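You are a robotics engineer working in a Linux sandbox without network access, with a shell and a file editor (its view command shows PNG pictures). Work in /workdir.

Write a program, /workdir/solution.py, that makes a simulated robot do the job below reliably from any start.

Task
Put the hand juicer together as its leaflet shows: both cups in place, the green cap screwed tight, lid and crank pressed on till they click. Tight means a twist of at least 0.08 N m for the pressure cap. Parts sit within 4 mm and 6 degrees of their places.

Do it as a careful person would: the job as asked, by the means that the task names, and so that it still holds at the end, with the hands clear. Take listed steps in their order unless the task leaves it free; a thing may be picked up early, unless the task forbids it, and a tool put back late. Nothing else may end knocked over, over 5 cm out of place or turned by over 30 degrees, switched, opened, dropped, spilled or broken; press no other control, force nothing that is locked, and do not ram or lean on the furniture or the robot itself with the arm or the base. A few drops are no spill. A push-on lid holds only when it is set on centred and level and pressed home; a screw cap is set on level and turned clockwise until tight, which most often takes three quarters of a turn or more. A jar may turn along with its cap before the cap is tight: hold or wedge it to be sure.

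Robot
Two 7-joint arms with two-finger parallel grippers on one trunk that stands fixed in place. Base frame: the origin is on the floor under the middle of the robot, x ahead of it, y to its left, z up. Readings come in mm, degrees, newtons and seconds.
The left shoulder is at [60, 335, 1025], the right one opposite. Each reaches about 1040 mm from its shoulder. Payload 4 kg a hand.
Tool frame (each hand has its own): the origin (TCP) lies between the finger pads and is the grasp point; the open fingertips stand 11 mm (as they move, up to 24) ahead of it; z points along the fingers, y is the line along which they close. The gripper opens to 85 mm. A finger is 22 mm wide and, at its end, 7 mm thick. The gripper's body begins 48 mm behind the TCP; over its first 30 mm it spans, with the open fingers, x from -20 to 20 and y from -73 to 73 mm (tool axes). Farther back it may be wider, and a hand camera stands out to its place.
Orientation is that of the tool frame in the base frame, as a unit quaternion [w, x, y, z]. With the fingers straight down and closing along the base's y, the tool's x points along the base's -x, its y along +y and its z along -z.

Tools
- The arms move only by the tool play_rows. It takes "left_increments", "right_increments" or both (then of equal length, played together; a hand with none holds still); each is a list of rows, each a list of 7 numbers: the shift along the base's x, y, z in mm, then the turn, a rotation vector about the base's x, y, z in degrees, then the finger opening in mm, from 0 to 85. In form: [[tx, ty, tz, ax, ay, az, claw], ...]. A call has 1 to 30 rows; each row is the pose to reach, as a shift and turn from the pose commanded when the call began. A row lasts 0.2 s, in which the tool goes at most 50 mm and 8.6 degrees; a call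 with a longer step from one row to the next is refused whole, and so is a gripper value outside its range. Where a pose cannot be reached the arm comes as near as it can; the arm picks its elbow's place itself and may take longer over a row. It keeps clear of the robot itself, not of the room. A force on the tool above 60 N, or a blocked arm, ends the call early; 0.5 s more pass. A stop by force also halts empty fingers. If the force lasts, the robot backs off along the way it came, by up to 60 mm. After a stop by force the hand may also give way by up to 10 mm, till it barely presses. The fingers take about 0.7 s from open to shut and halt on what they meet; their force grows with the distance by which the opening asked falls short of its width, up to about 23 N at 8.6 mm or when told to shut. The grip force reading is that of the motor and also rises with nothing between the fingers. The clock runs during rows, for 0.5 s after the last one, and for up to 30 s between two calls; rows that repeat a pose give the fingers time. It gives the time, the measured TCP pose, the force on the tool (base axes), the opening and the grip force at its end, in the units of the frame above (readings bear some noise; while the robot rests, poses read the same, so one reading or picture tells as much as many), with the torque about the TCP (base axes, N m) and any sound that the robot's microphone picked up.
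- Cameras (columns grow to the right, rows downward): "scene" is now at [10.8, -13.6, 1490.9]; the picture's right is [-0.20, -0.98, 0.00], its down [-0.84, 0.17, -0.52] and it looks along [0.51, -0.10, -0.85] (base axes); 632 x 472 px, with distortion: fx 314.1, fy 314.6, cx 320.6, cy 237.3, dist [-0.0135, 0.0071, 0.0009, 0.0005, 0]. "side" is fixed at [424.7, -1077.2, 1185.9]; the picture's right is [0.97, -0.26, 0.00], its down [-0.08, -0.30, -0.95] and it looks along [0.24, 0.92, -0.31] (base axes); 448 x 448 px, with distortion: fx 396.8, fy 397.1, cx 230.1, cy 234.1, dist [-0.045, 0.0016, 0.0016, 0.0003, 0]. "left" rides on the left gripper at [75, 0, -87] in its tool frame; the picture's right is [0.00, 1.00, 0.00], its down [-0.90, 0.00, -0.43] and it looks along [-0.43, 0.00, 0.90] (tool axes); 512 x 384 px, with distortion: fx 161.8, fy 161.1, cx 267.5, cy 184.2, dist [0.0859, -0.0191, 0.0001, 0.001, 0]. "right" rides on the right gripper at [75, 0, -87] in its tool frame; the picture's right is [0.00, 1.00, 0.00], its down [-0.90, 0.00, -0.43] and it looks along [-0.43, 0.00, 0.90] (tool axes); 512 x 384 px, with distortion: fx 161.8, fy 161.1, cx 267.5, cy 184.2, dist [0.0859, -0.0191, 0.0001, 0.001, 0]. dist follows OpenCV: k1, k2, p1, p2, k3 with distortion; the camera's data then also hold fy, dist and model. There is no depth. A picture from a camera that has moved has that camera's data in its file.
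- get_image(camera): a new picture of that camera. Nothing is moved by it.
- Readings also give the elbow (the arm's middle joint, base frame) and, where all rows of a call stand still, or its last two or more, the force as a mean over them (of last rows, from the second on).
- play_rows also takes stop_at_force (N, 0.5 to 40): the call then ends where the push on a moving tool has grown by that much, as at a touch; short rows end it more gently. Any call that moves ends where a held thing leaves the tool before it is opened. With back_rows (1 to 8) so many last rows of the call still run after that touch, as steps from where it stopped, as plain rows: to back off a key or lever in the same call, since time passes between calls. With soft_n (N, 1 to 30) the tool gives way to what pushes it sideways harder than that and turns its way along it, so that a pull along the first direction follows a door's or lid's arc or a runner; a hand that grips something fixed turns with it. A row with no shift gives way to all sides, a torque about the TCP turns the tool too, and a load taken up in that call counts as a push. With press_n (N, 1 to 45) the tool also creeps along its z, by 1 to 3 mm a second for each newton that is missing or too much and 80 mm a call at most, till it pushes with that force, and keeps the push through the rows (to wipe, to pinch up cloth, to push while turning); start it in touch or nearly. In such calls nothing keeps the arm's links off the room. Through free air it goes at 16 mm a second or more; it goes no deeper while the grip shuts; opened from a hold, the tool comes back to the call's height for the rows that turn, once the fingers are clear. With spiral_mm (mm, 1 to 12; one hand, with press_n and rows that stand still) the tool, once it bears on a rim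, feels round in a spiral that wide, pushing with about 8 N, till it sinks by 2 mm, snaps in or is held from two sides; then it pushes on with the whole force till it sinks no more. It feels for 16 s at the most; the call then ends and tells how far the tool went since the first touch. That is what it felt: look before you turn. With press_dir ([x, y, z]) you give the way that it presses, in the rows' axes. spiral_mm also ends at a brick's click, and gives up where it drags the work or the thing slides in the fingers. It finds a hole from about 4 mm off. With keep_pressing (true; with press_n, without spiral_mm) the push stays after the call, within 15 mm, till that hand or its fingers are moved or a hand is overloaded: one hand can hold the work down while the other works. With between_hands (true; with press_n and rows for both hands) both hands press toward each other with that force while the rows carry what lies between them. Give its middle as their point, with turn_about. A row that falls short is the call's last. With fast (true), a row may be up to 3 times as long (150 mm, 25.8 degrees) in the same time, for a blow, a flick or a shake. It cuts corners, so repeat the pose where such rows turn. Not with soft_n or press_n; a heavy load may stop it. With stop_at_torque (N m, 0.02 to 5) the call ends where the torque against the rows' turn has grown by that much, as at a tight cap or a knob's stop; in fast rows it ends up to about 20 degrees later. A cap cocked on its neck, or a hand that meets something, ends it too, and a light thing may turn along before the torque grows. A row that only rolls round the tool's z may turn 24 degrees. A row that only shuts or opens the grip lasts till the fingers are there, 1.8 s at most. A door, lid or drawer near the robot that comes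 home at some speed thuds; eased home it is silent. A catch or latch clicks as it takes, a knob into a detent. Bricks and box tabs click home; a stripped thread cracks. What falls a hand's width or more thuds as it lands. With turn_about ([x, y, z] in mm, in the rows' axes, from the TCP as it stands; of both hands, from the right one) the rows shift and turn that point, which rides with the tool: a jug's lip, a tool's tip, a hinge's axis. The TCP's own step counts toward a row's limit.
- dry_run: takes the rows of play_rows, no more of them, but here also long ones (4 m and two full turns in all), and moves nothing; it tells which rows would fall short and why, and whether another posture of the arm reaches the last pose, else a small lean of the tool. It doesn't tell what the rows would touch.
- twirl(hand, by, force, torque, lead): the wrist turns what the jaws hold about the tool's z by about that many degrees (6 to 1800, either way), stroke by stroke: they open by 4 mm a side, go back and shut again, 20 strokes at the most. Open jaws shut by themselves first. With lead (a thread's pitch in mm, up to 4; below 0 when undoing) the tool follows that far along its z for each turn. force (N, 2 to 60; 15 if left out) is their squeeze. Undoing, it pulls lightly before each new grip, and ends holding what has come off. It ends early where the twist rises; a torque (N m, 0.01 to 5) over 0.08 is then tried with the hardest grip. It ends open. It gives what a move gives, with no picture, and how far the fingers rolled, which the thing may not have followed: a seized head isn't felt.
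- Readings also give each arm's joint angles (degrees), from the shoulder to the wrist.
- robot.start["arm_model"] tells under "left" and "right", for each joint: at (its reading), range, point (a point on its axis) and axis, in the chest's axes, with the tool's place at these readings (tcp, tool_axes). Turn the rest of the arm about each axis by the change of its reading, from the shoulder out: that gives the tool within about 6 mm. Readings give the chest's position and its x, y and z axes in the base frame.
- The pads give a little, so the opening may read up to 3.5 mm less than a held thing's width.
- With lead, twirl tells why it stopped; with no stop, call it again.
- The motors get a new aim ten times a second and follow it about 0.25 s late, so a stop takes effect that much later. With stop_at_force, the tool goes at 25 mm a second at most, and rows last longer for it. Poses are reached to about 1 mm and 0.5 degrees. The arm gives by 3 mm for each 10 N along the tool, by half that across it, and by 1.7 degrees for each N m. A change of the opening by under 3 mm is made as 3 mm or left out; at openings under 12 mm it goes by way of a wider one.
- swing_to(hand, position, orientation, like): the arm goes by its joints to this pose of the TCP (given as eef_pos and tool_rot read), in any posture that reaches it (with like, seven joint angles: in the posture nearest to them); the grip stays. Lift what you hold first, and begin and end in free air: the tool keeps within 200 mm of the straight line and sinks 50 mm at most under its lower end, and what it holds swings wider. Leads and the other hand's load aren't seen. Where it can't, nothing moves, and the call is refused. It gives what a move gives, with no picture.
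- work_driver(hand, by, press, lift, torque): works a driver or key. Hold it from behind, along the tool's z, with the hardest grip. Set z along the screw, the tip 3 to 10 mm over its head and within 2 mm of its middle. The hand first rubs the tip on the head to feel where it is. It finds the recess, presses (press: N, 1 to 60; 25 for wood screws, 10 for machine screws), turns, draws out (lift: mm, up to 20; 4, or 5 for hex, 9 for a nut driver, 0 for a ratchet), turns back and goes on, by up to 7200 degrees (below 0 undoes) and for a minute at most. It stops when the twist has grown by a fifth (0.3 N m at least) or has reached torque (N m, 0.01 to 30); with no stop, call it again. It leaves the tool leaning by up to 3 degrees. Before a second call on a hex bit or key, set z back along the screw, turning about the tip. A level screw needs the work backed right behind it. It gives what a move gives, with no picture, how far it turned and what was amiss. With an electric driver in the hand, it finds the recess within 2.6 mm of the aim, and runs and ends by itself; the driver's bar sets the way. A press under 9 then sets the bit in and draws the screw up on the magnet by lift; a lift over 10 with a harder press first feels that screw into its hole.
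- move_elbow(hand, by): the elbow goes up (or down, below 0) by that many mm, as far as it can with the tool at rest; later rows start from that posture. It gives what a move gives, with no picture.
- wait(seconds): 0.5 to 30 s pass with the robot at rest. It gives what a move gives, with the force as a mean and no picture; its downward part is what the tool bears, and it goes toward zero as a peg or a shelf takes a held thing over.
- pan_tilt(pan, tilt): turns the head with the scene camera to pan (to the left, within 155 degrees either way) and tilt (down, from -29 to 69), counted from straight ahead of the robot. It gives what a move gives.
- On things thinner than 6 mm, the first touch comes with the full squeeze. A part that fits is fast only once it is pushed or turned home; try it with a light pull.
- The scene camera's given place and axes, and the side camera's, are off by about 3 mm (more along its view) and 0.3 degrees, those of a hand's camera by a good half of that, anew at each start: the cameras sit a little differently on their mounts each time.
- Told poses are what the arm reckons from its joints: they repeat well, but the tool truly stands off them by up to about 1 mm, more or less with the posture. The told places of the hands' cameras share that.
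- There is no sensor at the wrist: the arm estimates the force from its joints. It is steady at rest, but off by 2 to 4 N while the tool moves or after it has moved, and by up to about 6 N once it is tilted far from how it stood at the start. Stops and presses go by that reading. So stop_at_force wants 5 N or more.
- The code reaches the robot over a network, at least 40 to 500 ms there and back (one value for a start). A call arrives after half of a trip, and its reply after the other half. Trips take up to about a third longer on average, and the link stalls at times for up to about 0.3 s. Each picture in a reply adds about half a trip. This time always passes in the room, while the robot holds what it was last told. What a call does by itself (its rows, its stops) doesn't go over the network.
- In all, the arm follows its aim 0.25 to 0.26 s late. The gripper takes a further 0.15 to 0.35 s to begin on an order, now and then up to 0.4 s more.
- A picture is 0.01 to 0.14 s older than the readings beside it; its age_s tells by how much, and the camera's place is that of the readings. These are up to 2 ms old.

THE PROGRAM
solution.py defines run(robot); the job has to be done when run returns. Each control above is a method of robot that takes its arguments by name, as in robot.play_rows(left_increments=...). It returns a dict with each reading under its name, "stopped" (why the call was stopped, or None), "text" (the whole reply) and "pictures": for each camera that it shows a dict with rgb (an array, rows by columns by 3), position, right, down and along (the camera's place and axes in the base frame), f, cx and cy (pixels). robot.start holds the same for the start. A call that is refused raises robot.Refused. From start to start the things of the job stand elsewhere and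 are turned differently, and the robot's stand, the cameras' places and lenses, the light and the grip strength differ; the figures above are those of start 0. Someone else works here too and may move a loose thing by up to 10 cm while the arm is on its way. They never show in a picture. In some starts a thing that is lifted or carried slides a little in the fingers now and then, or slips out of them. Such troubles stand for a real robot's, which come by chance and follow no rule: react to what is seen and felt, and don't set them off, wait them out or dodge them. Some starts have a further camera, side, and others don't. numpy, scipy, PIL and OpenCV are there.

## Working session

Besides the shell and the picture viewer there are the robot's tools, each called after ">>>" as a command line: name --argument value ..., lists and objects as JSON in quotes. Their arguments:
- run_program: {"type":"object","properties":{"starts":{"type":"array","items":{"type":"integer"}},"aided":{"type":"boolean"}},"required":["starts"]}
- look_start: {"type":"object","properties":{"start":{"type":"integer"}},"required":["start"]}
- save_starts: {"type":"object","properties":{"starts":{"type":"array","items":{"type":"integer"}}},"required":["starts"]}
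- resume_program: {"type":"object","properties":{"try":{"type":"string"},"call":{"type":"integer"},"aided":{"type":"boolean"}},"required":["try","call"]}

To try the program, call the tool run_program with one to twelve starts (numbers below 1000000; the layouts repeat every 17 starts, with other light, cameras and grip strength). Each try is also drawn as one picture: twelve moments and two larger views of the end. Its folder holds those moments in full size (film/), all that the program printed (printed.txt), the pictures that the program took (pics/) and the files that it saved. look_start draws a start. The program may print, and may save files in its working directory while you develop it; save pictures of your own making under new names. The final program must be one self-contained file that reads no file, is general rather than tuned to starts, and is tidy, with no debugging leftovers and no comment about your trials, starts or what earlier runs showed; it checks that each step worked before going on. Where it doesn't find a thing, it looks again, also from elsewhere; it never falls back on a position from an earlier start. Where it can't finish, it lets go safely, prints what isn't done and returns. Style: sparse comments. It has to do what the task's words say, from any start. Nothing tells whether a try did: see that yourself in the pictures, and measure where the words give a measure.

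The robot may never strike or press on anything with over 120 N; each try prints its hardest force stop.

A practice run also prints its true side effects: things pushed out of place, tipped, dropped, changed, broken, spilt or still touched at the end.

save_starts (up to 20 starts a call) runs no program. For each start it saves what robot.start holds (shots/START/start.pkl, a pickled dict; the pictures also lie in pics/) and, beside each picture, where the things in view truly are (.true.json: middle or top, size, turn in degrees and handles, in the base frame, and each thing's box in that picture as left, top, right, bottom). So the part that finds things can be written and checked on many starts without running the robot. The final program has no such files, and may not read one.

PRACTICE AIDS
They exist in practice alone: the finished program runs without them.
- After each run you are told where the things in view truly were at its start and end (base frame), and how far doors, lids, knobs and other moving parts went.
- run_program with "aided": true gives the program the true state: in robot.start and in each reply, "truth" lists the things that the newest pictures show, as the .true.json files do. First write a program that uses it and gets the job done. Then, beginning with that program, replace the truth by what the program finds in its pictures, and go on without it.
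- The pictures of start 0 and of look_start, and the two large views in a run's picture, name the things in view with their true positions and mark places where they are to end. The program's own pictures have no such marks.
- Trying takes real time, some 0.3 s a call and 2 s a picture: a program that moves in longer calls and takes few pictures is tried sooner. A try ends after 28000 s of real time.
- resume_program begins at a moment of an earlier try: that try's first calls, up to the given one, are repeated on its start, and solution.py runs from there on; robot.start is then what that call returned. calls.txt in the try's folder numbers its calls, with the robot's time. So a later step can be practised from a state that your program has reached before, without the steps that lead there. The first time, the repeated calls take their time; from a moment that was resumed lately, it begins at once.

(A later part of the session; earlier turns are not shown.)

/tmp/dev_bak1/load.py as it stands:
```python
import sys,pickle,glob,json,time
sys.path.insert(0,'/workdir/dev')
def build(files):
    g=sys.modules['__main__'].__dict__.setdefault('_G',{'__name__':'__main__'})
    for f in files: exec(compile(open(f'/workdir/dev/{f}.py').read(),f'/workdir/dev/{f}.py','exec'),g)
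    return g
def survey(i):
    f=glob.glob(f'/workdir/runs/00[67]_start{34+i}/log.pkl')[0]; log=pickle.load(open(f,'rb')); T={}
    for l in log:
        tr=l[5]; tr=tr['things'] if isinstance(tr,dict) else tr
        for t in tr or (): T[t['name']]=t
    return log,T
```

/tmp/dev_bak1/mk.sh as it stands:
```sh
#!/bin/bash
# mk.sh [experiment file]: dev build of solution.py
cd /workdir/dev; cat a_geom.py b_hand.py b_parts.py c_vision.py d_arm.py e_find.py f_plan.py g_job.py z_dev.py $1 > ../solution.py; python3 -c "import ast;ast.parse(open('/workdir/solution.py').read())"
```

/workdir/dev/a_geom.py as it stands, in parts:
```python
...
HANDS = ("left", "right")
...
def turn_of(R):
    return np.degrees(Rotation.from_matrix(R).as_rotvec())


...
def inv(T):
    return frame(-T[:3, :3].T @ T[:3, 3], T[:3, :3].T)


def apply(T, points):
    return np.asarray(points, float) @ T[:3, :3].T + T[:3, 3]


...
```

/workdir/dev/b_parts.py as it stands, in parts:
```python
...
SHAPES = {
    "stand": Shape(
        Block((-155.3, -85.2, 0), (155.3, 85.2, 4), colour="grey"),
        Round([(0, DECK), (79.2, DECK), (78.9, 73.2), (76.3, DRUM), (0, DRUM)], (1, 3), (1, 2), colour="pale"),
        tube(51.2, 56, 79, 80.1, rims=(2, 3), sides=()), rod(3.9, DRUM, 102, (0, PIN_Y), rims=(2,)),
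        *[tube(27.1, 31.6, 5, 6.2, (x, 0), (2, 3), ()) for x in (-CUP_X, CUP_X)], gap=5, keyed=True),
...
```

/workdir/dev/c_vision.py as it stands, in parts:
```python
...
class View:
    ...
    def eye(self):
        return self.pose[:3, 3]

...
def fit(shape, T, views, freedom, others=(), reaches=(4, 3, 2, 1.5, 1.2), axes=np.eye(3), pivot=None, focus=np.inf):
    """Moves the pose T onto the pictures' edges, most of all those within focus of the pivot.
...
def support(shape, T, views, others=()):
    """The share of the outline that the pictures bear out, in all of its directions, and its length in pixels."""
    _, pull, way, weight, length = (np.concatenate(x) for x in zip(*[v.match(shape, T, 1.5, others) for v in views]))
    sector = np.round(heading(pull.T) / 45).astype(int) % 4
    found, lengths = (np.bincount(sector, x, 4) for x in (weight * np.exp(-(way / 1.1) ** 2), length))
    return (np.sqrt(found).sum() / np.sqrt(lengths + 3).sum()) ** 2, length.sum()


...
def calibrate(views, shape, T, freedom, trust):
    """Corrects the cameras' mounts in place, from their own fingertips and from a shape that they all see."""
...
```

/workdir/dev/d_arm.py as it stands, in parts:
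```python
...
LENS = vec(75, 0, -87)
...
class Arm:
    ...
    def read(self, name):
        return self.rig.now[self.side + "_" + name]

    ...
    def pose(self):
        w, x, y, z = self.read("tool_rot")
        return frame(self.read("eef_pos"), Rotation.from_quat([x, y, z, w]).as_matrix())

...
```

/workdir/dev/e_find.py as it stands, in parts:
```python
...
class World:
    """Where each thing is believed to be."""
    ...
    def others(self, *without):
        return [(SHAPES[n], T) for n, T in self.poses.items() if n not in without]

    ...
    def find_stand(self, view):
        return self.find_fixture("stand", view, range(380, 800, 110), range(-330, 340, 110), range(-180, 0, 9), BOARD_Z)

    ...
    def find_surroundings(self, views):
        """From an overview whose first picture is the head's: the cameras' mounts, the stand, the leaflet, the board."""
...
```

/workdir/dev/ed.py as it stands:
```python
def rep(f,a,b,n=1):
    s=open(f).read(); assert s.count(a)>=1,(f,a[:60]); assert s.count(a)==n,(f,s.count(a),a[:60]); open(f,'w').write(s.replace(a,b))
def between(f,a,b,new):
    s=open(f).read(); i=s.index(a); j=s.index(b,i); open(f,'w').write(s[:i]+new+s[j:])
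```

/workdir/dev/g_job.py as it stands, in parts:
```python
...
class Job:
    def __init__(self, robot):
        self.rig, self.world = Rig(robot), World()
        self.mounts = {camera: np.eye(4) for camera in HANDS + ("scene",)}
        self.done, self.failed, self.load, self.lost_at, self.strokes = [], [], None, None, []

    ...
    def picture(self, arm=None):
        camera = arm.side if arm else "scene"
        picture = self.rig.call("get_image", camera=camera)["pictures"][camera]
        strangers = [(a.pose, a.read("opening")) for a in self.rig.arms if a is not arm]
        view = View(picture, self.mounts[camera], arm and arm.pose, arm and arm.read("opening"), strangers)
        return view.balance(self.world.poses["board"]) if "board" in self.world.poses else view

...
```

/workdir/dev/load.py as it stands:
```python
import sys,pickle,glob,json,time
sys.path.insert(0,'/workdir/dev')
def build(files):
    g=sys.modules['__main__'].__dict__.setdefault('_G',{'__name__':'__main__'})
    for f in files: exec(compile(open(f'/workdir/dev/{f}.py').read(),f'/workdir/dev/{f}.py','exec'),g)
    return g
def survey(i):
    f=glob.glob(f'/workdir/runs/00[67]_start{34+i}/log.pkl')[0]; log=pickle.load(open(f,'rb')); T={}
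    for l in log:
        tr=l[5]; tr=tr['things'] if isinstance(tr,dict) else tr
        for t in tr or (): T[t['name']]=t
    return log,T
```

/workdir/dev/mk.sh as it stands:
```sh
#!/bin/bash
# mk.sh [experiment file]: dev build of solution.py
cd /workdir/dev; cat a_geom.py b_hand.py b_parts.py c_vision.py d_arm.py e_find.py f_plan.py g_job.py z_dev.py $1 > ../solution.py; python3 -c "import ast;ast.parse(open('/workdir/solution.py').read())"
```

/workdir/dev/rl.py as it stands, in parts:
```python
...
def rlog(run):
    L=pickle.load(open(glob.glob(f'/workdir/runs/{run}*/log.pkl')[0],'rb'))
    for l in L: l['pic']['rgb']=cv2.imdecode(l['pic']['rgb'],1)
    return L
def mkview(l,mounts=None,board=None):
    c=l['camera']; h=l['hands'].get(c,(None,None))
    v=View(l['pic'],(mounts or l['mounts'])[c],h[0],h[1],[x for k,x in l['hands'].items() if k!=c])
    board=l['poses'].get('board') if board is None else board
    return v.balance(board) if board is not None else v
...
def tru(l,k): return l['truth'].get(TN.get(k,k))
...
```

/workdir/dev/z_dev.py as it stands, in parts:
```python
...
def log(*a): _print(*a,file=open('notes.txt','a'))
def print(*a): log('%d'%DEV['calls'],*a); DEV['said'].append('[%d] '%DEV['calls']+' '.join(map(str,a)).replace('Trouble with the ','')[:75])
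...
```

>>> run_program --starts '[109,113]' --aided true

```text
start 109: the program ran to its end; ended at 157 s after 116 calls; force stops 0; side effects: none; picture: runs/032_start109/film.png
truly, at the start (base frame, mm): juicer stand middle [569.0, -112.0, 804.0], turned -88.0 degrees; juice cup middle [407.0, -256.0, 784.0], turned -63.0 degrees; juicer bowl middle [552.0, 279.0, 792.0], turned -62.0 degrees; seal ring middle [388.0, -24.0, 756.0], turned 69.0 degrees; auger middle [401.0, -424.0, 823.0], turned 137.0 degrees; strainer middle [702.0, -376.0, 788.0], turned -113.0 degrees; pulp cup middle [421.0, 83.0, 784.0], turned -88.0 degrees; pusher middle [463.0, -507.0, 773.0], turned 160.0 degrees; juicer lid middle [553.0, -381.0, 779.0], turned -2.0 degrees; crank middle [362.0, 67.0, 757.0], turned -170.0 degrees; pressure cap middle [709.0, -132.0, 761.0], turned 116.0 degrees; juicer board middle [549.0, -113.0, 748.0], turned -88.0 degrees
truly, at the end (base frame, mm): juicer stand middle [569.0, -112.0, 804.0], turned -88.0 degrees; juice cup middle [407.0, -256.0, 784.0], turned -63.0 degrees; juicer bowl middle [552.0, 279.0, 792.0], turned -62.0 degrees; seal ring middle [388.0, -24.0, 756.0], turned 69.0 degrees; auger middle [401.0, -424.0, 823.0], turned 137.0 degrees; strainer middle [702.0, -376.0, 788.0], turned -113.0 degrees; pulp cup middle [421.0, 83.0, 784.0], turned -88.0 degrees; pusher middle [463.0, -507.0, 773.0], turned 160.0 degrees; juicer lid middle [553.0, -381.0, 779.0], turned -2.0 degrees; crank middle [362.0, 67.0, 757.0], turned -170.0 degrees; pressure cap middle [709.0, -132.0, 761.0], turned 116.0 degrees; juicer board middle [549.0, -113.0, 748.0], turned -88.0 degrees; juicer leaflet middle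 [910.0, -401.0, 873.0], turned -88.0 degrees
done 0;

start 113: the program ran to its end; ended at 154 s after 119 calls; force stops 0; side effects: none; picture: runs/032_start113/film.png
truly, at the start (base frame, mm): juicer stand middle [516.0, -15.0, 804.0], turned -87.0 degrees; juice cup middle [513.0, -232.0, 784.0], turned -41.0 degrees; juicer bowl middle [507.0, 354.0, 792.0], turned 31.0 degrees; seal ring middle [366.0, 105.0, 756.0], turned 43.0 degrees; auger middle [446.0, -331.0, 823.0], turned 109.0 degrees; strainer middle [733.0, 67.0, 775.0], turned 89.0 degrees; pulp cup middle [364.0, 177.0, 784.0], turned -87.0 degrees; pusher middle [411.0, -200.0, 773.0], turned 89.0 degrees; juicer lid middle [573.0, -361.0, 779.0], turned -85.0 degrees; crank middle [353.0, -21.0, 765.0], turned -152.0 degrees; pressure cap middle [435.0, 168.0, 761.0], turned 76.0 degrees; juicer board middle [496.0, -16.0, 748.0], turned -87.0 degrees
truly, at the end (base frame, mm): juicer stand middle [516.0, -15.0, 804.0], turned -87.0 degrees; juice cup middle [513.0, -232.0, 784.0], turned -41.0 degrees; juicer bowl middle [507.0, 354.0, 792.0], turned 31.0 degrees; seal ring middle [366.0, 105.0, 756.0], turned 43.0 degrees; auger middle [446.0, -331.0, 823.0], turned 109.0 degrees; strainer middle [733.0, 67.0, 775.0], turned 89.0 degrees; pulp cup middle [364.0, 177.0, 784.0], turned -87.0 degrees; pusher middle [411.0, -200.0, 773.0], turned 89.0 degrees; juicer lid middle [573.0, -361.0, 779.0], turned -85.0 degrees; crank middle [353.0, -21.0, 765.0], turned -152.0 degrees; pressure cap middle [435.0, 168.0, 761.0], turned 76.0 degrees; juicer board middle [496.0, -16.0, 748.0], turned -87.0 degrees; juicer leaflet middle [851.0, -337.0, 873.0], turned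 -91.0 degrees
done 0;
```

```bash
cd /workdir/dev; cat ../runs/032_start109/notes.txt | cut -c1-170| tail -22; cat ../runs/032_start113/notes.txt | cut -c1-170| tail -14; cat > t.py <<'E'
from rl import *
for run in ('032_start109','032_start113'):
    L=rlog(run); print(run)
    L=[l for l in L if l['call']>24]
    T=L[0]['poses']['stand']; print('est stand',T[:3,3].round(1), tru(L[0],'stand')['centre'], tru(L[0],'stand')['foot_top_z'])
    for i in range(0,len(L),4):
        s=''
        for l in L[i:i+4]:
            v=mkview(l); W=World(); W.poses=dict(l['poses'])
            P=fit(SHAPES['stand'],T,[v],(3,3,3,0,0,0),W.others('stand'),(4,3,2,1.5,1.2,1.2))
            s+=' %s'%np.round((P-T)[:3,3],1)
        print(l['camera'][0],v.pose[:3,2].round(1),s)
E
python3 t.py
```

```text
   [23] swing_to right
23 33s surveyed bowl: score=0.46 err[-1.0 0.4 0.3] tilt 0:0 yaw 0.4
23 33s surveyed lid: score=0.64 err[-1.4 1.7 0.2] tilt 0:0 yaw 1.6
23 33s surveyed strainer: score=0.65 err[-0.8 2.3 0.1] tilt 0:0
23 33s surveyed pulp cup: score=0.38 err[-1.9 0.8 -0.1] tilt 0:0
23 33s surveyed auger: score=0.37 err[-0.3 1.8 0.0] tilt 0:0
23 33s surveyed seal: score=0.46 err[-1.4 0.2 -1.2] tilt 1:0
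23 33s surveyed pusher: score=0.37 err[0.4 0.8 0.8] tilt 0:0
23 33s surveyed crank: score=0.41 err[-2.2 -0.4 -1.3] tilt 117:116
23 33s surveyed cap: score=0.57 err[-2.0 0.7 -0.1] tilt 0:0
23 33s surveyed juice cup: score=0.42 err[-1.8 0.4 -0.1] tilt 0:0
32 left  0.00/0.00[-0.00 -0.77 -0.28] 0.00/0.00[-0.00 -0.77 -0.28] 0.00/0.00[-0.00 -0.77 -0.28]
41 left  0.30/0.00[-0.72 -0.12 0.24] 0.22/0.00[-0.76 -0.19 0.12] 0.22/0.00[-0.76 -0.19 0.12]
50 left  0.57/0.20[-0.26 0.06 0.37] 0.57/0.20[-0.26 0.06 0.37] 0.57/0.20[-0.26 0.06 0.37]
59 left  0.36/0.11[0.65 -0.54 0.11] 0.28/0.11[0.65 -0.54 0.11] 0.28/0.11[0.65 -0.54 0.11]
68 left  0.33/0.16[-0.14 -0.82 -0.07] 0.32/0.16[-0.14 -0.82 -0.07] 0.32/0.16[-0.14 -0.82 -0.07]
78 right  0.30/0.00[0.14 -0.86 0.36] 0.30/0.00[0.14 -0.86 0.36] 0.30/0.00[0.14 -0.86 0.36]
87 right  0.37/0.10[1.1 0.41 0.30] 0.30/0.10[0.99 0.37 0.40] 0.37/0.10[1.1 0.41 0.30]
   [88] move_elbow right
97 right  0.64/0.11[1.0 -0.12 0.39] 0.52/0.11[1.1 -0.17 0.39] 0.52/0.11[1.1 -0.19 0.30]
106 right  0.17/0.15[0.72 0.68 0.21] 0.17/0.15[0.72 0.68 0.21] 0.17/0.15[0.72 0.68 0.21]
116 right  0.36/0.16[-0.15 -0.59 0.73] 0.36/0.16[-0.14 -0.57 0.83] 0.36/0.00[-0.35 -0.71 0.65]
24 35s surveyed cap: score=0.62 err[-0.5 0.3 0.0] tilt 0:0
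24 35s surveyed juice cup: score=0.62 err[-0.2 0.2 0.2] tilt 0:0
33 left  0.50/0.30[-0.39 -0.21 0.12] 0.36/0.30[-0.44 -0.29 0.11] 0.36/0.30[-0.44 -0.29 0.11]
42 left  0.22/0.15[-0.52 0.58 -0.13] 0.22/0.15[-0.51 0.59 -0.23] 0.22/0.15[-0.51 0.59 -0.23]
   [43] move_elbow left
52 left  0.41/0.14[-0.19 0.01 0.15] 0.30/0.14[-0.19 0.01 0.15] 0.30/0.14[-0.19 0.01 0.15]
61 left  0.41/0.11[0.03 -0.71 0.09] 0.37/0.11[0.12 -0.66 0.09] 0.37/0.11[0.17 -0.75 0.07]
71 left  0.22/0.00[0.14 -0.73 -0.12] 0.14/0.00[0.14 -0.73 -0.12] 0.14/0.00[0.14 -0.73 -0.12]
   [73] swing_to left
83 right  0.14/0.00[-0.28 -0.31 0.21] 0.10/0.00[-0.28 -0.31 0.21] 0.14/0.00[-0.27 -0.29 0.30]
92 right  0.20/0.00[1.1 0.04 -0.01] 0.20/0.00[1.1 0.04 -0.01] 0.20/0.00[1.1 0.04 -0.01]
101 right  0.14/0.00[0.00 -0.76 -0.02] 0.14/0.00[0.01 -0.74 0.07] 0.14/0.00[0.01 -0.74 0.07]
110 right  0.17/0.00[0.36 -0.50 0.16] 0.24/0.00[0.47 -0.56 0.23] 0.30/0.00[0.38 -0.64 0.16]
119 right  0.17/0.18[-0.53 -0.49 0.14] 0.17/0.18[-0.53 -0.49 0.14] 0.17/0.18[-0.53 -0.49 0.14]
032_start109
est stand [ 567.5 -110.9  751.8] [569.0, -112.0, 804.0] [752.0, 856.0]
l [-0.5  0.1 -0.8]  [ 0.7  0.3 -0.2] [ 0.7  0.4 -0.1] [ 0.7  0.4 -0.2] [ 0.8  0.3 -0.2]
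l [ 0.1  0.4 -0.9]  [ 1.7  0.8 -0.2] [ 1.7  0.8 -0.2] [ 1.7  0.7 -0.3] [ 1.7  0.8 -0.2]
l [ 0.4  0.7 -0.5]  [0. 0. 0.] [0.  0.5 0. ] [-0.7  0.2  0.6] [0. 0. 0.]
l [-0.4 -0.4 -0.8]  [ 1.1 -1.2 -0.6] [ 1.1 -1.3 -0.6] [ 1.1 -1.2 -0.6] [ 1.  -1.2 -0.5]
l [-0.5  0.1 -0.8]  [ 0.7  0.6 -0.2] [ 0.7  0.6 -0.1] [ 0.7  0.6 -0.2] [ 0.7  0.6 -0.2]
r [-0.5  0.1 -0.9]  [ 1.   1.  -1.1] [ 0.9  1.  -1.1] [ 0.9  1.  -1. ] [ 0.9  1.  -1. ]
r [ 0.1 -0.4 -0.9]  [1.5 3.1 0.1] [1.4 3.1 0.1] [1.4 3.1 0.1] [1.4 3.1 0.2]
r [-0.4 -0.4 -0.8]  [ 1.1  2.  -0.4] [ 1.1  2.  -0.5] [ 1.2  2.  -0.4] [ 1.2  2.  -0.4]
r [ 0.5 -0.5 -0.7]  [ 0.4  0.1 -2.4] [ 0.4  0.2 -2.3] [ 0.4  0.3 -2.2] [ 0.5  0.4 -2.3]
r [-0.4  0.4 -0.9]  [-0.8  1.6 -2.2] [-0.8  1.5 -2.1] [-0.8  1.5 -2.1] [-0.7  1.5 -2.2]
032_start113
est stand [515.6 -14.1 752.2] [516.0, -15.0, 804.0] [752.0, 856.0]
l [-0.5  0.1 -0.8]  [-0.3 -0.5 -1. ] [-0.4 -0.6 -0.9] [-0.4 -0.5 -0.9] [-0.4 -0.5 -0.9]
l [ 0.1  0.4 -0.9]  [-0.8  0.5 -0.8] [-0.9  0.5 -0.8] [-0.8  0.5 -0.8] [-0.8  0.5 -0.7]
l [ 0.1  0.7 -0.7]  [-0.7  0.4 -0.8] [-0.7  0.4 -0.9] [-0.7  0.5 -0.8] [-0.7  0.5 -0.8]
l [-0.4 -0.4 -0.8]  [ 0.1 -0.4 -1.6] [ 0.  -0.4 -1.6] [ 0.1 -0.4 -1.6] [ 0.1 -0.3 -1.6]
l [-0.5 -0.5 -0.7]  [ 0.1  0.2 -0.7] [ 0.   0.3 -0.7] [ 0.   0.2 -0.8] [ 0.   0.3 -0.8]
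r [-0.4  0.4 -0.8]  [-0.4  0.4 -1.4] [-0.4  0.5 -1.3] [-0.4  0.5 -1.4] [-0.4  0.4 -1.4]
r [ 0.5 -0.5 -0.7]  [-0.   1.9 -0.9] [-0.   2.  -0.9] [-0.1  1.9 -0.9] [ 0.  2. -1.]
r [-0.5 -0.1 -0.8]  [ 0.1  0.4 -1.2] [ 0.1  0.3 -1.1] [ 0.2  0.3 -1.1] [ 0.1  0.3 -1.2]
r [-0.5 -0.5 -0.7]  [ 0.6  0.3 -1.3] [ 0.6  0.3 -1.3] [ 0.5  0.3 -1.3] [ 0.5  0.3 -1.3]
r [-0.4  0.4 -0.8]  [-0.8  0.3 -1.3] [-0.8  0.2 -1.1] [-0.6  0.5 -1.4] [-0.7  0.3 -1.2]
```

```bash
cd /workdir/dev; cat > t.py <<'E'
from rl import *
np.set_printoptions(suppress=True,linewidth=200)
for run in ('032_start109','032_start113'):
    L=rlog(run); print(run)
    for c in HANDS:
      print(c,'mount',L[-1]['mounts'][c][:3,3].round(2),turn_of(L[-1]['mounts'][c][:3,:3]).round(2))
      for l in [l for l in L if l['call']<24][:5]+[l for l in L if l['call']>24][3::4]:
        if l['camera']!=c: continue
        v=mkview(l); H=l['hands'][c][0]
        rel=inv(H)@v.told
        N=np.array([[0,1,0],[-.9,0,-.43],[-.43,0,.9]]).T; N=Rotation.from_matrix(N).as_matrix()
        print(c[0],H[:3,3].round(),H[:3,2].round(1),H[:3,0].round(1),'base',(v.told[:3,3]-apply(H,LENS)).round(2),'tool',(rel[:3,3]-LENS).round(2),'rot',turn_of(rel[:3,:3]@N.T).round(2))
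print({k:v for k,v in l['pic'].items() if k!='rgb'})
E
python3 t.py
```

```text
032_start109
left mount [ 0.07 -0.17  2.01] [-0.28 -0.13  0.03]
l [344. 258. 934.] [ 0.2  0.  -1. ] [ 1.  -0.   0.2] base [ 0.13  0.74 -0.05] tool [ 0.12 -0.74  0.08] rot [ 0.    0.09 -0.04]
l [344.  17. 934.] [ 0.2 -0.  -1. ] [1.  0.  0.2] base [ 0.61  0.95 -0.14] tool [ 0.57 -0.95  0.26] rot [-0.11 -0.11  0.08]
l [607.  58. 864.] [-0.2 -0.1 -1. ] [ 0.8 -0.5 -0.1] base [0.45 0.67 0.13] tool [-0.   -0.77 -0.28] rot [-0.04  0.03  0.02]
l [516.  25. 888.] [-0.1 -0.  -1. ] [-0.4 -0.9  0.1] base [ 0.49  0.59 -0.2 ] tool [-0.76 -0.19  0.12] rot [-0.03  0.18  0.03]
l [610. -77. 904.] [ 0.4  0.4 -0.8] [-0.1 -0.9 -0.5] base [ 0.12  0.39 -0.2 ] tool [-0.26  0.06  0.37] rot [-0.06  0.09  0.05]
l [501.  43. 864.] [ 0.  -0.2 -1. ] [ 0.9  0.4 -0.1] base [ 0.34  0.73 -0.27] tool [ 0.65 -0.54  0.11] rot [ 0.02 -0.   -0.04]
l [608.  59. 864.] [-0.2 -0.1 -1. ] [ 0.8 -0.5 -0.1] base [ 0.32  0.77 -0.06] tool [-0.14 -0.82 -0.07] rot [-0.1  -0.06  0.04]
right mount [ 1.53  1.12 -0.77] [ 0.36 -0.03  0.15]
r [ 345. -482.  934.] [ 0.2 -0.  -1. ] [ 1.  -0.   0.2] base [ 0.23  1.08 -0.36] tool [ 0.15 -1.09  0.4 ] rot [ 0.02 -0.05 -0.02]
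r [ 344. -242.  934.] [ 0.2  0.  -1. ] [1.  0.  0.2] base [ 0.01  0.74 -0.32] tool [-0.05 -0.74  0.31] rot [-0.   -0.03  0.11]
r [ 551. -287.  864.] [-0.1  0.2 -1. ] [ 1.   0.1 -0.1] base [ 0.07  0.91 -0.21] tool [ 0.14 -0.86  0.36] rot [ 0.03 -0.08  0.09]
r [ 517. -247.  888.] [-0.1  0.  -1. ] [-0.4  0.9  0.1] base [-0.16  1.15 -0.28] tool [1.08 0.41 0.3 ] rot [0.05 0.02 0.02]
r [ 651. -247.  864.] [-0.2  0.  -1. ] [ 0.4  0.9 -0.1] base [ 0.26  1.05 -0.35] tool [ 1.08 -0.19  0.3 ] rot [ 0.02 -0.04  0.05]
r [ 631. -123.  886.] [ 0.2 -0.2 -0.9] [-0.6  0.7 -0.3] base [ 0.17  0.9  -0.43] tool [0.72 0.68 0.21] rot [0.07 0.15 0.02]
r [ 500. -265.  864.] [ 0.   0.2 -1. ] [ 0.9 -0.4 -0.1] base [ 0.01  0.9  -0.48] tool [-0.35 -0.71  0.65] rot [-0.08  0.04 -0.02]
032_start113
left mount [ 1.09 -0.93 -3.68] [0.12 0.22 0.14]
l [288. 352. 934.] [ 0.2  0.  -1. ] [1.  0.  0.2] base [0.01 0.2  0.06] tool [ 0.02 -0.2  -0.06] rot [ 0.11 -0.05 -0.03]
l [288. 112. 934.] [ 0.2  0.  -1. ] [1.  0.  0.2] base [-0.07  0.43  0.25] tool [-0.01 -0.43 -0.26] rot [0.09 0.08 0.02]
l [555. 155. 865.] [-0.2 -0.1 -1. ] [ 0.8 -0.5 -0.1] base [-0.23  0.47 -0.12] tool [-0.44 -0.29  0.11] rot [-0.01 -0.09  0.  ]
l [465. 123. 888.] [-0.1 -0.  -1. ] [-0.5 -0.9  0.1] base [-0.26  0.72  0.26] tool [-0.51  0.59 -0.23] rot [-0.02  0.02 -0.01]
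l [599.  38. 887.] [ 0.1  0.3 -0.9] [-0.1 -0.9 -0.3] base [ 0.03  0.23 -0.07] tool [-0.19  0.01  0.15] rot [-0.04 -0.09  0.03]
l [449. 140. 865.] [ 0.  -0.2 -1. ] [ 0.9  0.4 -0.1] base [-0.19  0.71 -0.22] tool [ 0.17 -0.75  0.07] rot [ 0.17  0.07 -0.02]
l [573.  -8. 887.] [-0.2 -0.2 -0.9] [ 0.7  0.6 -0.3] base [-0.31  0.68  0.04] tool [ 0.14 -0.73 -0.12] rot [ 0.02  0.1  -0.09]
right mount [ 0.34 -1.62  1.6 ] [0.05 0.13 0.03]
r [ 288. -387.  934.] [ 0.2  0.  -1. ] [ 1.  -0.   0.2] base [ 0.11  0.71 -0.23] tool [ 0.06 -0.71  0.25] rot [ 0.1   0.02 -0.03]
r [ 288. -149.  934.] [ 0.2  0.  -1. ] [1.  0.  0.2] base [-0.19  0.47 -0.23] tool [-0.23 -0.47  0.18] rot [ 0.14 -0.03  0.01]
r [ 449. -168.  865.] [ 0.   0.2 -1. ] [ 0.9 -0.4 -0.1] base [-0.11  0.44 -0.22] tool [-0.27 -0.29  0.3 ] rot [0.13 0.01 0.03]
r [ 459. -148.  887.] [ 0.2 -0.2 -0.9] [-0.7  0.6 -0.3] base [-0.78  0.65 -0.36] tool [ 1.08  0.04 -0.01] rot [-0.07  0.13  0.02]
r [ 555. -184.  864.] [-0.2  0.1 -1. ] [ 0.8  0.5 -0.1] base [-0.4   0.63  0.06] tool [ 0.01 -0.74  0.07] rot [ 0.08  0.13 -0.06]
r [452. -26. 887.] [-0.2 -0.2 -0.9] [ 0.6  0.7 -0.3] base [-0.32  0.64 -0.26] tool [ 0.38 -0.64  0.16] rot [ 0.14  0.14 -0.1 ]
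r [ 449. -168.  864.] [ 0.   0.2 -1. ] [ 0.9 -0.4 -0.1] base [-0.25  0.69  0.  ] tool [-0.53 -0.49  0.14] rot [ 0.05  0.   -0.07]
{'position': array([ 515.1, -218.4,  942.9]), 'right': array([-0.4518, -0.8736, -0.1808]), 'down': array([-0.8072,  0.3141,  0.4998]), 'along': array([-0.3798,  0.3718, -0.847 ]), 'f': 161.8, 'cx': 267.5, 'cy': 184.2, 'fy': 161.1, 'dist': array([ 0.0859, -0.0191,  0.0001,  0.001 ,  0.    ]), 'model': 'radial', 'age_s': 0.033}
```

```bash
cd /workdir/dev; cat > t.py <<'E'
from rl import *
np.set_printoptions(suppress=True,linewidth=200,precision=2)
import re
for d in sorted(glob.glob('/workdir/runs/0[23][19]_start*')):
    if not os.path.exists(d+'/log.pkl'): continue
    L=pickle.load(open(d+'/log.pkl','rb'))
    if len(L)<30: continue
    s=d.split('/')[-1]
    for c in HANDS:
        D=np.array([l['pic']['position']-apply(l['hands'][c][0],LENS) for l in L if l['camera']==c])
        P=np.array([l['pic']['position'] for l in L if l['camera']==c])
        s+=' | %s %s sv %s'%(D.mean(0),D.std(0),D[:6].mean(0))
    E=np.array([[float(x) for x in m.groups()] for m in re.finditer(r'located.*err\[(\S+) (\S+) (\S+)\]',open(d+'/notes.txt').read())])
    print(s,np.median(E,0))
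E
python3 t.py; python3 - <<'E'
import pickle,glob,numpy as np
for f in sorted(glob.glob('/workdir/shots/*/start.pkl'))[:8]:
    s=pickle.load(open(f,'rb'))
    from scipy.spatial.transform import Rotation as R
    o=''
    for c in('left','right'):
        w,x,y,z=s[c+'_tool_rot']; M=R.from_quat([x,y,z,w]).as_matrix()
        o+=str((s['pictures'][c]['position']-(np.array(s[c+'_eef_pos'])+M@[75,0,-87])).round(2))
    print(f.split('/')[-2],o,s['chest position'],np.round(s['chest axes'],4).tolist())
E
```

```text
029_start85 | [ 0.65  0.09 -0.06] [0.22 0.33 0.23] sv [0.57 0.08 0.03] | [ 0.87  0.39 -0.35] [0.21 0.26 0.23] sv [ 0.62  0.49 -0.34] [0.25 0.   0.35]
029_start86 | [ 0.5   0.29 -0.07] [0.24 0.28 0.3 ] sv [0.27 0.36 0.1 ] | [ 0.44  0.5  -0.26] [0.19 0.26 0.26] sv [ 0.44  0.47 -0.13] [-0.3   0.   -0.05]
029_start88 | [-0.01  0.51  0.07] [0.23 0.29 0.2 ] sv [-0.06  0.51  0.11] | [-0.35  0.5  -0.12] [0.27 0.41 0.21] sv [-0.38  0.59 -0.19] [   37.8 -1006.7   854.8]
029_start89 | [-0.01 -0.64 -0.07] [0.21 0.18 0.19] sv [-0.13 -0.6   0.03] | [ 0.31 -0.83 -0.34] [0.21 0.31 0.17] sv [ 0.12 -0.65 -0.32] [ 0.2 -0.4 -0.1]
029_start91 | [-0.72 -0.3  -0.19] [0.2  0.19 0.2 ] sv [-0.81 -0.21 -0.19] | [-0.71 -0.82 -0.44] [0.19 0.32 0.21] sv [-0.65 -0.77 -0.29] [-0.65  0.   -0.4 ]
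029_start93 | [-0.58 -0.07 -0.03] [0.18 0.22 0.17] sv [-0.64 -0.15 -0.01] | [-0.68 -0.41 -0.26] [0.23 0.24 0.19] sv [-0.66 -0.4  -0.1 ] [-0.1 -0.5 -1.1]
029_start98 | [ 0.74 -0.11 -0.16] [0.25 0.28 0.2 ] sv [0.62 0.   0.03] | [ 1.01  0.21 -0.43] [0.23 0.21 0.23] sv [ 0.99  0.42 -0.26] [ 0.4 -0.5  0.2]
029_start99 | [ 0.53  0.23 -0.05] [0.21 0.25 0.23] sv [0.62 0.29 0.1 ] | [ 0.57  0.52 -0.32] [0.22 0.28 0.26] sv [ 0.51  0.38 -0.03] [-0.05  0.3  -0.05]
031_start104 | [0.64 0.19 0.01] [0.24 0.34 0.19] sv [0.54 0.02 0.06] | [ 0.69  0.38 -0.31] [0.23 0.22 0.2 ] sv [ 0.55  0.31 -0.13] [0.45 0.6  0.15]
031_start105 | [ 0.74  0.08 -0.1 ] [0.19 0.26 0.16] sv [ 0.74 -0.   -0.11] | [ 0.84  0.5  -0.43] [0.22 0.28 0.2 ] sv [ 0.95  0.5  -0.47] [-0.05 -0.2   0.15]
031_start107 | [-0.29  0.6  -0.15] [0.2  0.29 0.26] sv [-0.39  0.59 -0.04] | [-0.7   0.53 -0.28] [0.42 0.31 0.3 ] sv [-0.93  0.51 -0.22] [-0.2 -0.4 -0.2]
031_start109 | [ 0.29  0.77 -0.11] [0.18 0.26 0.22] sv [0.32 0.66 0.09] | [-0.04  0.96 -0.37] [0.18 0.28 0.25] sv [-0.12  0.72 -0.28] [-0.5  1.1 -0.4]
031_start112 | [-0.74 -0.06 -0.15] [0.18 0.22 0.21] sv [-0.9  -0.18  0.  ] | [-0.86 -0.6  -0.54] [0.2  0.22 0.22] sv [-0.95 -0.54 -0.5 ] [ 0.  -0.3 -1.4]
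031_start113 | [-0.09  0.52  0.  ] [0.22 0.22 0.18] sv [-0.19  0.55  0.05] | [-0.31  0.49 -0.15] [0.2  0.25 0.2 ] sv [-0.42  0.49 -0.06] [ 0.    0.75 -0.6 ]
031_start117 | [-0.25  0.64 -0.07] [0.21 0.27 0.23] sv [-0.42  0.65 -0.03] | [-0.63  0.55 -0.37] [0.23 0.32 0.2 ] sv [-0.73  0.57 -0.35] [-1.1  1.2 -2.1]
031_start118 | [-0.63 -0.24 -0.07] [0.17 0.24 0.21] sv [-0.56 -0.18  0.11] | [-0.65 -0.76 -0.36] [0.29 0.34 0.19] sv [-0.6  -0.59 -0.27] [-0.2 -0.4 -0.3]
0 [ 0.4 -0.3 -0.2][ 0.97  0.35 -0.35] [0.0, 0.1, 1024.8] [[1.0, 0.0004, 0.0], [-0.0004, 1.0, 0.0], [0.0, 0.0, 1.0]]
1 [-1.  -0.1  0.1][-0.48 -0.85 -0.45] [-0.0, -0.2, 1024.8] [[1.0, 0.0, 0.0], [0.0, 1.0, 0.0], [0.0, 0.0, 1.0]]
10 [ 0.2  -0.25 -0.1 ][ 0.4  -0.45 -0.1 ] [-0.1, -0.1, 1024.9] [[1.0, 0.0004, 0.0], [-0.0004, 1.0, 0.0], [0.0, 0.0, 1.0]]
11 [0.17 0.75 0.15][-0.13  0.68 -0.15] [0.3, 0.0, 1025.0] [[1.0, 0.0004, 0.0], [-0.0004, 1.0, 0.0], [0.0, 0.0, 1.0]]
12 [ 0.2  -0.78 -0.1 ][ 0.37 -0.6  -0.25] [0.0, 0.2, 1024.8] [[1.0, 0.0, 0.0], [0.0, 1.0, 0.0], [0.0, 0.0, 1.0]]
13 [-0.1  0.6  0.1][ 0.07  0.9  -0.05] [0.0, 0.1, 1024.9] [[1.0, 0.0004, 0.0], [-0.0004, 1.0, 0.0], [0.0, 0.0, 1.0]]
14 [-0.2  -0.55  0.  ][-0.13 -0.5  -0.25] [0.0, -0.1, 1024.8] [[1.0, 0.0, 0.0], [0.0, 1.0, 0.0], [0.0, 0.0, 1.0]]
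15 [-0.1 -0.5  0. ][ 0.2 -1.1 -0.3] [0.0, -0.1, 1024.8] [[1.0, 0.0, 0.0], [0.0, 1.0, 0.0], [0.0, 0.0, 1.0]]
```

```bash
cd /workdir/dev; cat > t.py <<'E'
from rl import *
np.set_printoptions(suppress=True,linewidth=200,precision=1)
def one(run):
  out=run
  for fix in (0,1):
    L=rlog(run)
    if fix:
        for c in HANDS:
            D=np.mean([l['pic']['position']-apply(l['hands'][c][0],LENS) for l in L if l['camera']==c],0)
            for l in L:
                if l['camera']==c: l['pic']['position']=l['pic']['position']-D
    M={c:np.eye(4) for c in('left','right','scene')}
    V=[mkview(dict(l,poses={}),M) for l in L[:13]]; W=World(); W.find_stand(V[0]); W.find_surroundings(V)
    T=W.poses['stand']; t=tru(L[12],'stand'); E=[]
    for l in L[13::2][:60]:
        v=mkview(l,M); X=World(); X.poses=dict(l['poses'])
        if support(SHAPES['stand'],T,[v],X.others('stand'))[1]<450: continue
        P=fit(SHAPES['stand'],T,[v],(2,2,2,0,0,0),X.others('stand'),(4,3,2,1.5,1.2,1.2))
        E.append(np.r_[(P-T)[:3,3],l['camera']=='left'])
    E=np.array(E)
    out+='\n  fix%d err %s'%(fix,T[:2,3]-t['centre'][:2])+''.join(' | n%d mean %s sd %s'%(len(e),e.mean(0),e.std(0)) for k in(1,0) for e in [E[E[:,3]==k,:3]] if len(e))+' rms %.2f'%np.sqrt((E[:,:3]**2).sum(1).mean())
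  return out
from multiprocessing import Pool
for r in Pool(2).imap(one,['032_start109','032_start113','031_start117','031_start112','031_start104','031_start118','029_start93','029_start98']): print(r,flush=True)
E
python3 t.py
```

```text
032_start109
  fix0 err [-1.5  1.1] | n8 mean [ 1.1  0.1 -0.3] sd [0.4 0.8 0.2] | n10 mean [ 0.6  1.6 -1.2] sd [0.8 1.  0.9] rms 2.14
  fix1 err [-1.5  1.1] | n9 mean [ 1.2 -0.3 -0.4] sd [0.5 0.5 0.2] | n10 mean [ 0.2  1.4 -0.6] sd [0.4 0.2 0.7] rms 1.64
032_start113
  fix0 err [-0.4  0.9] | n10 mean [-0.3  0.  -1. ] sd [0.4 0.4 0.3] | n10 mean [-0.1  0.7 -1.2] sd [0.4 0.6 0.2] rms 1.41
  fix1 err [-0.4  0.9] | n10 mean [-0.1 -0.2 -1. ] sd [0.1 0.3 0.4] | n10 mean [-0.   0.3 -1. ] sd [0.3 0.3 0.2] rms 1.11
031_start117
  fix0 err [-0.  -0.3] | n26 mean [-0.9  0.6 -0.6] sd [0.6 0.5 0.5] | n14 mean [-0.2  0.8 -0.1] sd [0.6 0.6 0.5] rms 1.46
  fix1 err [-0.  -0.3] | n26 mean [-0.4  0.  -0.6] sd [0.4 0.2 0.4] | n14 mean [-0.   0.1  0. ] sd [0.3 0.3 0.5] rms 0.81
031_start112
  fix0 err [0.1 0.1] | n10 mean [-0.6  0.1 -0.3] sd [0.5 0.2 0.5] | n14 mean [-0.4 -0.3  0.1] sd [0.6 0.2 0.7] rms 1.07
  fix1 err [0.1 0.1] | n10 mean [ 0.   0.3 -0.2] sd [0.3 0.4 0.4] | n14 mean [ 0.2 -0.3  0.2] sd [0.3 0.6 0.7] rms 0.91
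031_start104
  fix0 err [0.2 0.5] | n7 mean [-0.2 -0.3 -0.4] sd [0.3 0.5 0.5] | n23 mean [ 0.3 -0.1  0.8] sd [0.4 0.7 0.5] rms 1.20
  fix1 err [0.2 0.5] | n7 mean [-0.3 -0.5 -0.5] sd [0.3 0.2 0.3] | n23 mean [ 0.  -0.1  0.7] sd [0.3 0.4 0.5] rms 0.96
031_start118
  fix0 err [-0.3 -0.4] | n16 mean [-0.5 -0.4 -0.1] sd [0.3 0.4 0.3] | n5 mean [-0.8 -0.5 -0.3] sd [0.4 0.2 0.6] rms 1.02
  fix1 err [-0.3 -0.4] | n16 mean [-0.1 -0.  -0. ] sd [0.5 0.4 0.3] | n5 mean [-0.2 -0.6 -0.2] sd [0.3 0.2 0.6] rms 0.80
029_start93
  fix0 err [ 0.1 -0.2] | n15 mean [-0.3 -0.1 -0.2] sd [0.3 0.2 0.5] | n17 mean [-0.4  0.1 -0.2] sd [0.4 0.2 0.5] rms 0.77
  fix1 err [ 0.1 -0.2] | n15 mean [-0.   0.3 -0.1] sd [0.3 0.3 0.5] | n17 mean [-0.1 -0.1 -0. ] sd [0.2 0.3 0.5] rms 0.68
029_start98
  fix0 err [-0.5 -0.6] | n8 mean [ 0.1 -0.2 -0.5] sd [0.5 0.5 0.5] | n15 mean [1.7 0.6 0.3] sd [1.6 1.  0.6] rms 2.25
  fix1 err [-0.5 -0.6] | n8 mean [-0.3 -0.6 -0.6] sd [0.4 0.5 0.4] | n15 mean [0.8 0.9 0.3] sd [1.  0.6 0.6] rms 1.59
```

```bash
cd /workdir/dev; cat > t.py <<'E'
from rl import *
np.set_printoptions(suppress=True,linewidth=200,precision=1)
def one(run):
    out=run
    L=rlog(run)
    for c in HANDS:
        D=np.mean([l['pic']['position']-apply(l['hands'][c][0],LENS) for l in L if l['camera']==c],0)
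        for l in L:
            if l['camera']==c: l['pic']['position']=l['pic']['position']-D
    M={c:np.eye(4) for c in('left','right','scene')}
    V=[mkview(dict(l,poses={}),M) for l in L[:13]]; W=World(); W.find_stand(V[0]); W.find_surroundings(V)
    T=W.poses['stand']; t=tru(L[12],'stand')
    good=[]
    for l in (L[13::4] if run[:3]=='032' else L[13:90]):
        if l['camera']=='scene': continue
        v=mkview(l,M); X=World(); X.poses=dict(l['poses'])
        if support(SHAPES['stand'],T,[v],X.others('stand'))[1]>450: good.append((v,X.others('stand'),l['camera']))
    def ev(T,S):
        E=np.array([np.r_[(fit(SHAPES['stand'],T,[v],(2,2,2,0,0,0),o,(4,3,2,1.5,1.2,1.2))-T)[:3,3],c=='left'] for v,o,c in S])
        return '\n   err %s'%(T[:3,3]-(*t['centre'][:2],752))+''.join(' | n%d mean %s sd %s'%(len(e),e.mean(0),e.std(0)) for k in(1,0) for e in [E[E[:,3]==k,:3]] if len(e))+' rms %.2f'%np.sqrt((E[:,:3]**2).sum(1).mean())+''.join(' %s%s'%(M[c][:3,3],(10*turn_of(M[c][:3,:3])).round()) for c in HANDS)
    train=[g for c in HANDS for g in [g for g in good if g[2]==c][:4]]; test=[g for g in good if not any(g is x for x in train)] if run[:3]!='032' else good
    out+=ev(T,test)
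    for trust in (0.1,0.3):
        T2=calibrate(V+[g[0] for g in train],SHAPES['stand'],T,(3,3,0.5,0,0,1),trust)
        out+=ev(T2,test)
    return out
from multiprocessing import Pool
for r in Pool(2).imap(one,['032_start109','032_start113','031_start117','031_start112','031_start104','031_start118','029_start93','029_start98']): print(r,flush=True)
E
python3 t.py
```

```text
032_start109
   err [-1.5  1.1 -0.2] | n5 mean [ 1.3 -0.3 -0.4] sd [0.5 0.5 0.2] | n5 mean [ 0.2  1.4 -0.6] sd [0.5 0.2 0.8] rms 1.66 [-0.6 -0.5  2. ][-3. -1.  0.] [ 0.6  1.  -0.4][ 4. -0.  2.]
   err [-0.7  1.1 -0.2] | n5 mean [ 0.6 -0.4 -0.4] sd [0.4 0.4 0.2] | n5 mean [-0.5  1.3 -0.6] sd [0.5 0.2 0.7] rms 1.41 [-0.5 -0.1  2.1][-1. -1.  0.] [ 0.8  1.2 -0.3][ 4. -1.  2.]
   err [-0.3  0.8 -0.4] | n5 mean [ 0.4 -0.2 -0.3] sd [0.3 0.4 0.2] | n5 mean [-0.7  1.6 -0.6] sd [0.6 0.4 0.8] rms 1.58 [-0.6  0.   2.1][-0. -1. -0.] [ 0.7  1.5 -0.4][ 6. -0.  3.]
032_start113
   err [-0.4  0.9  0.2] | n5 mean [-0.1 -0.2 -0.9] sd [0.1 0.2 0.4] | n5 mean [-0.   0.3 -1. ] sd [0.3 0.3 0.2] rms 1.10 [ 0.6 -0.8 -3.6][1. 2. 1.] [-0.2 -1.3  1.8][0. 1. 0.]
   err [-0.4  0.9 -0.1] | n5 mean [-0.1 -0.2 -0.6] sd [0.1 0.3 0.4] | n5 mean [-0.1  0.3 -0.6] sd [0.3 0.4 0.2] rms 0.84 [ 0.7 -0.8 -3.7][1. 2. 1.] [-0.3 -1.2  1.8][1. 2. 0.]
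   err [-0.4  0.9 -0.2] | n5 mean [-0.1 -0.2 -0.5] sd [0.1 0.3 0.4] | n5 mean [-0.1  0.4 -0.6] sd [0.3 0.4 0.3] rms 0.82 [ 0.7 -0.6 -3.7][2. 2. 1.] [-0.4 -1.2  1.9][1. 2. 0.]
031_start117
   err [-0.  -0.3  0.1] | n13 mean [-0.5  0.  -0.2] sd [0.4 0.2 0.5] | n20 mean [0.  0.2 0. ] sd [0.3 0.3 0.5] rms 0.75 [ 2.2 -0.  -0.7][ 1.  2. -1.] [-1.1 -0.8  1.5][-0. -0. -0.]
   err [ 0.1 -0.1 -0.1] | n13 mean [-0.5 -0.1  0.1] sd [0.4 0.2 0.5] | n20 mean [-0.2  0.1  0.2] sd [0.3 0.3 0.6] rms 0.82 [ 2.5  0.  -0.9][ 1.  1. -1.] [-1.3 -0.4  1.6][ 1. -0.  0.]
   err [ 0.2 -0.1 -0.2] | n13 mean [-0.5 -0.1  0.2] sd [0.5 0.2 0.5] | n20 mean [-0.2  0.1  0.2] sd [0.3 0.3 0.6] rms 0.84 [ 2.5 -0.  -1. ][ 1.  1. -1.] [-1.3 -0.4  1.6][ 1. -0.  0.]
031_start112
   err [ 0.1  0.1 -0.2] | n16 mean [-0.1  0.1  0.1] sd [0.2 0.3 0.4] | n16 mean [ 0.  -0.3  0.3] sd [0.3 0.5 0.6] rms 0.74 [-0.8  0.1 -1.1][ 0.  1. -0.] [-1.4  1.1 -0.6][-1.  2. -3.]
   err [ 0.5  0.3 -0.4] | n16 mean [-0.3  0.   0.2] sd [0.3 0.1 0.4] | n16 mean [-0.1 -0.3  0.4] sd [0.3 0.3 0.6] rms 0.82 [-0.6  0.2 -1.3][ 1.  1. -0.] [-1.5  1.2 -0.7][-0.  2. -3.]
   err [ 0.5  0.2 -0.4] | n16 mean [-0.2  0.1  0.3] sd [0.3 0.1 0.4] | n16 mean [-0.  -0.3  0.4] sd [0.3 0.3 0.6] rms 0.79 [-0.6  0.  -1.4][ 1.  1. -0.] [-1.6  1.2 -0.6][-0.  2. -3.]
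031_start104
   err [ 0.2  0.5 -0. ] | n13 mean [-0.4 -0.4 -0.4] sd [0.2 0.1 0.3] | n23 mean [ 0.  -0.   0.8] sd [0.3 0.4 0.6] rms 1.00 [-0.5 -0.1  1.1][-2.  1. -2.] [ 0.7  0.6 -1.2][-0. -0.  1.]
   err [0.4 0.3 0.1] | n13 mean [-0.3 -0.1 -0.2] sd [0.2 0.2 0.3] | n23 mean [-0.   0.1  0.7] sd [0.3 0.3 0.7] rms 0.95 [-0.4  0.2  0.9][-1.  1. -1.] [ 0.7  0.7 -1.2][ 0. -0.  1.]
   err [0.5 0.3 0.1] | n13 mean [-0.5 -0.  -0.2] sd [0.2 0.1 0.3] | n23 mean [-0.   0.1  0.6] sd [0.3 0.3 0.7] rms 0.93 [-0.4  0.1  0.7][-1.  1. -2.] [ 0.8  0.6 -1.2][ 0. -0.  1.]
031_start118
   err [-0.3 -0.4  0.2] | n19 mean [-0.2 -0.2  0. ] sd [0.4 0.4 0.2] | n13 mean [-0.4 -0.1 -0.4] sd [0.4 0.5 0.5] rms 0.80 [ 0.7 -1.3 -2.8][-1. -1.  1.] [ 0.  -0.2 -0.5][ 1. -0.  1.]
   err [-0.1 -0.3  0. ] | n19 mean [-0.2 -0.2  0.2] sd [0.4 0.3 0.3] | n13 mean [-0.3 -0.2 -0.1] sd [0.3 0.4 0.5] rms 0.75 [ 0.8 -1.3 -2.9][-1. -1.  1.] [-0.1 -0.1 -0.8][1. 0. 0.]
   err [-0.2 -0.3  0. ] | n19 mean [-0.3 -0.2  0.2] sd [0.3 0.3 0.3] | n13 mean [-0.3 -0.3 -0.1] sd [0.3 0.4 0.5] rms 0.73 [ 0.9 -1.4 -2.9][-1. -1.  1.] [-0.1 -0.1 -0.8][1. 0. 0.]
029_start93
   err [ 0.1 -0.2  0. ] | n13 mean [0.  0.3 0.3] sd [0.2 0.3 0.5] | n15 mean [-0.  -0.2  0. ] sd [0.2 0.2 0.5] rms 0.69 [-1.4  1.  -0.9][ 1. -0. -1.] [-1.2  0.2  0.2][-2.  1. -2.]
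   err [ 0.2 -0.  -0.1] | n13 mean [0.1 0.  0.5] sd [0.2 0.2 0.5] | n15 mean [-0.1 -0.3  0.2] sd [0.1 0.2 0.5] rms 0.68 [-1.2  1.1 -1. ][ 1. -1. -2.] [-1.2  0.3  0.1][-1.  1. -2.]
   err [ 0.2 -0.1 -0.1] | n13 mean [0.1 0.  0.5] sd [0.3 0.2 0.4] | n15 mean [-0.1 -0.2  0.2] sd [0.1 0.2 0.5] rms 0.70 [-1.2  0.9 -1.2][ 1. -1. -2.] [-1.3  0.3  0.1][-1.  1. -2.]
029_start98
   err [-0.5 -0.6  0.4] | n10 mean [-0.3 -0.6 -0.7] sd [0.4 0.4 0.1] | n24 mean [0.7 0.8 0. ] sd [0.9 0.6 0.5] rms 1.49 [ 0.6 -1.5  4.3][ 2. -0. -1.] [ 0.3  0.3 -0.8][-2.  4. -0.]
   err [-0.  -0.2  0.3] | n10 mean [-0.6 -0.7 -0.7] sd [0.2 0.4 0.1] | n24 mean [ 0.3  0.5 -0.1] sd [0.7 0.5 0.4] rms 1.14 [ 0.7 -1.3  4.3][ 3. -1. -1.] [ 0.5  0.5 -0.6][-1.  3. -0.]
   err [ 0.1 -0.1  0.1] | n10 mean [-0.6 -0.5 -0.4] sd [0.2 0.4 0.2] | n24 mean [ 0.2  0.6 -0.1] sd [0.7 0.5 0.5] rms 1.09 [ 0.7 -1.2  4.2][ 3. -1. -2.] [ 0.3  0.6 -0.3][-1.  3. -0.]
```

```bash
cd /workdir/dev; cat > t.py <<'E'
from ed import *
rep('g_job.py',"""        strangers = [(a.pose""","""        if arm:
            # The told places of a hand and of its camera differ by a small steady amount.
            self.offsets[camera].append(picture["position"] - apply(arm.pose, LENS))
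            picture["position"] = picture["position"] - np.clip(np.median(self.offsets[camera], 0), -1.5, 1.5)
        strangers = [(a.pose""")
rep('g_job.py',"""        self.done, self.failed,""","""        self.offsets = {camera: [] for camera in HANDS}
        self.done, self.failed,""")
E
python3 t.py; ./mk.sh
```

```text
(no output)
```

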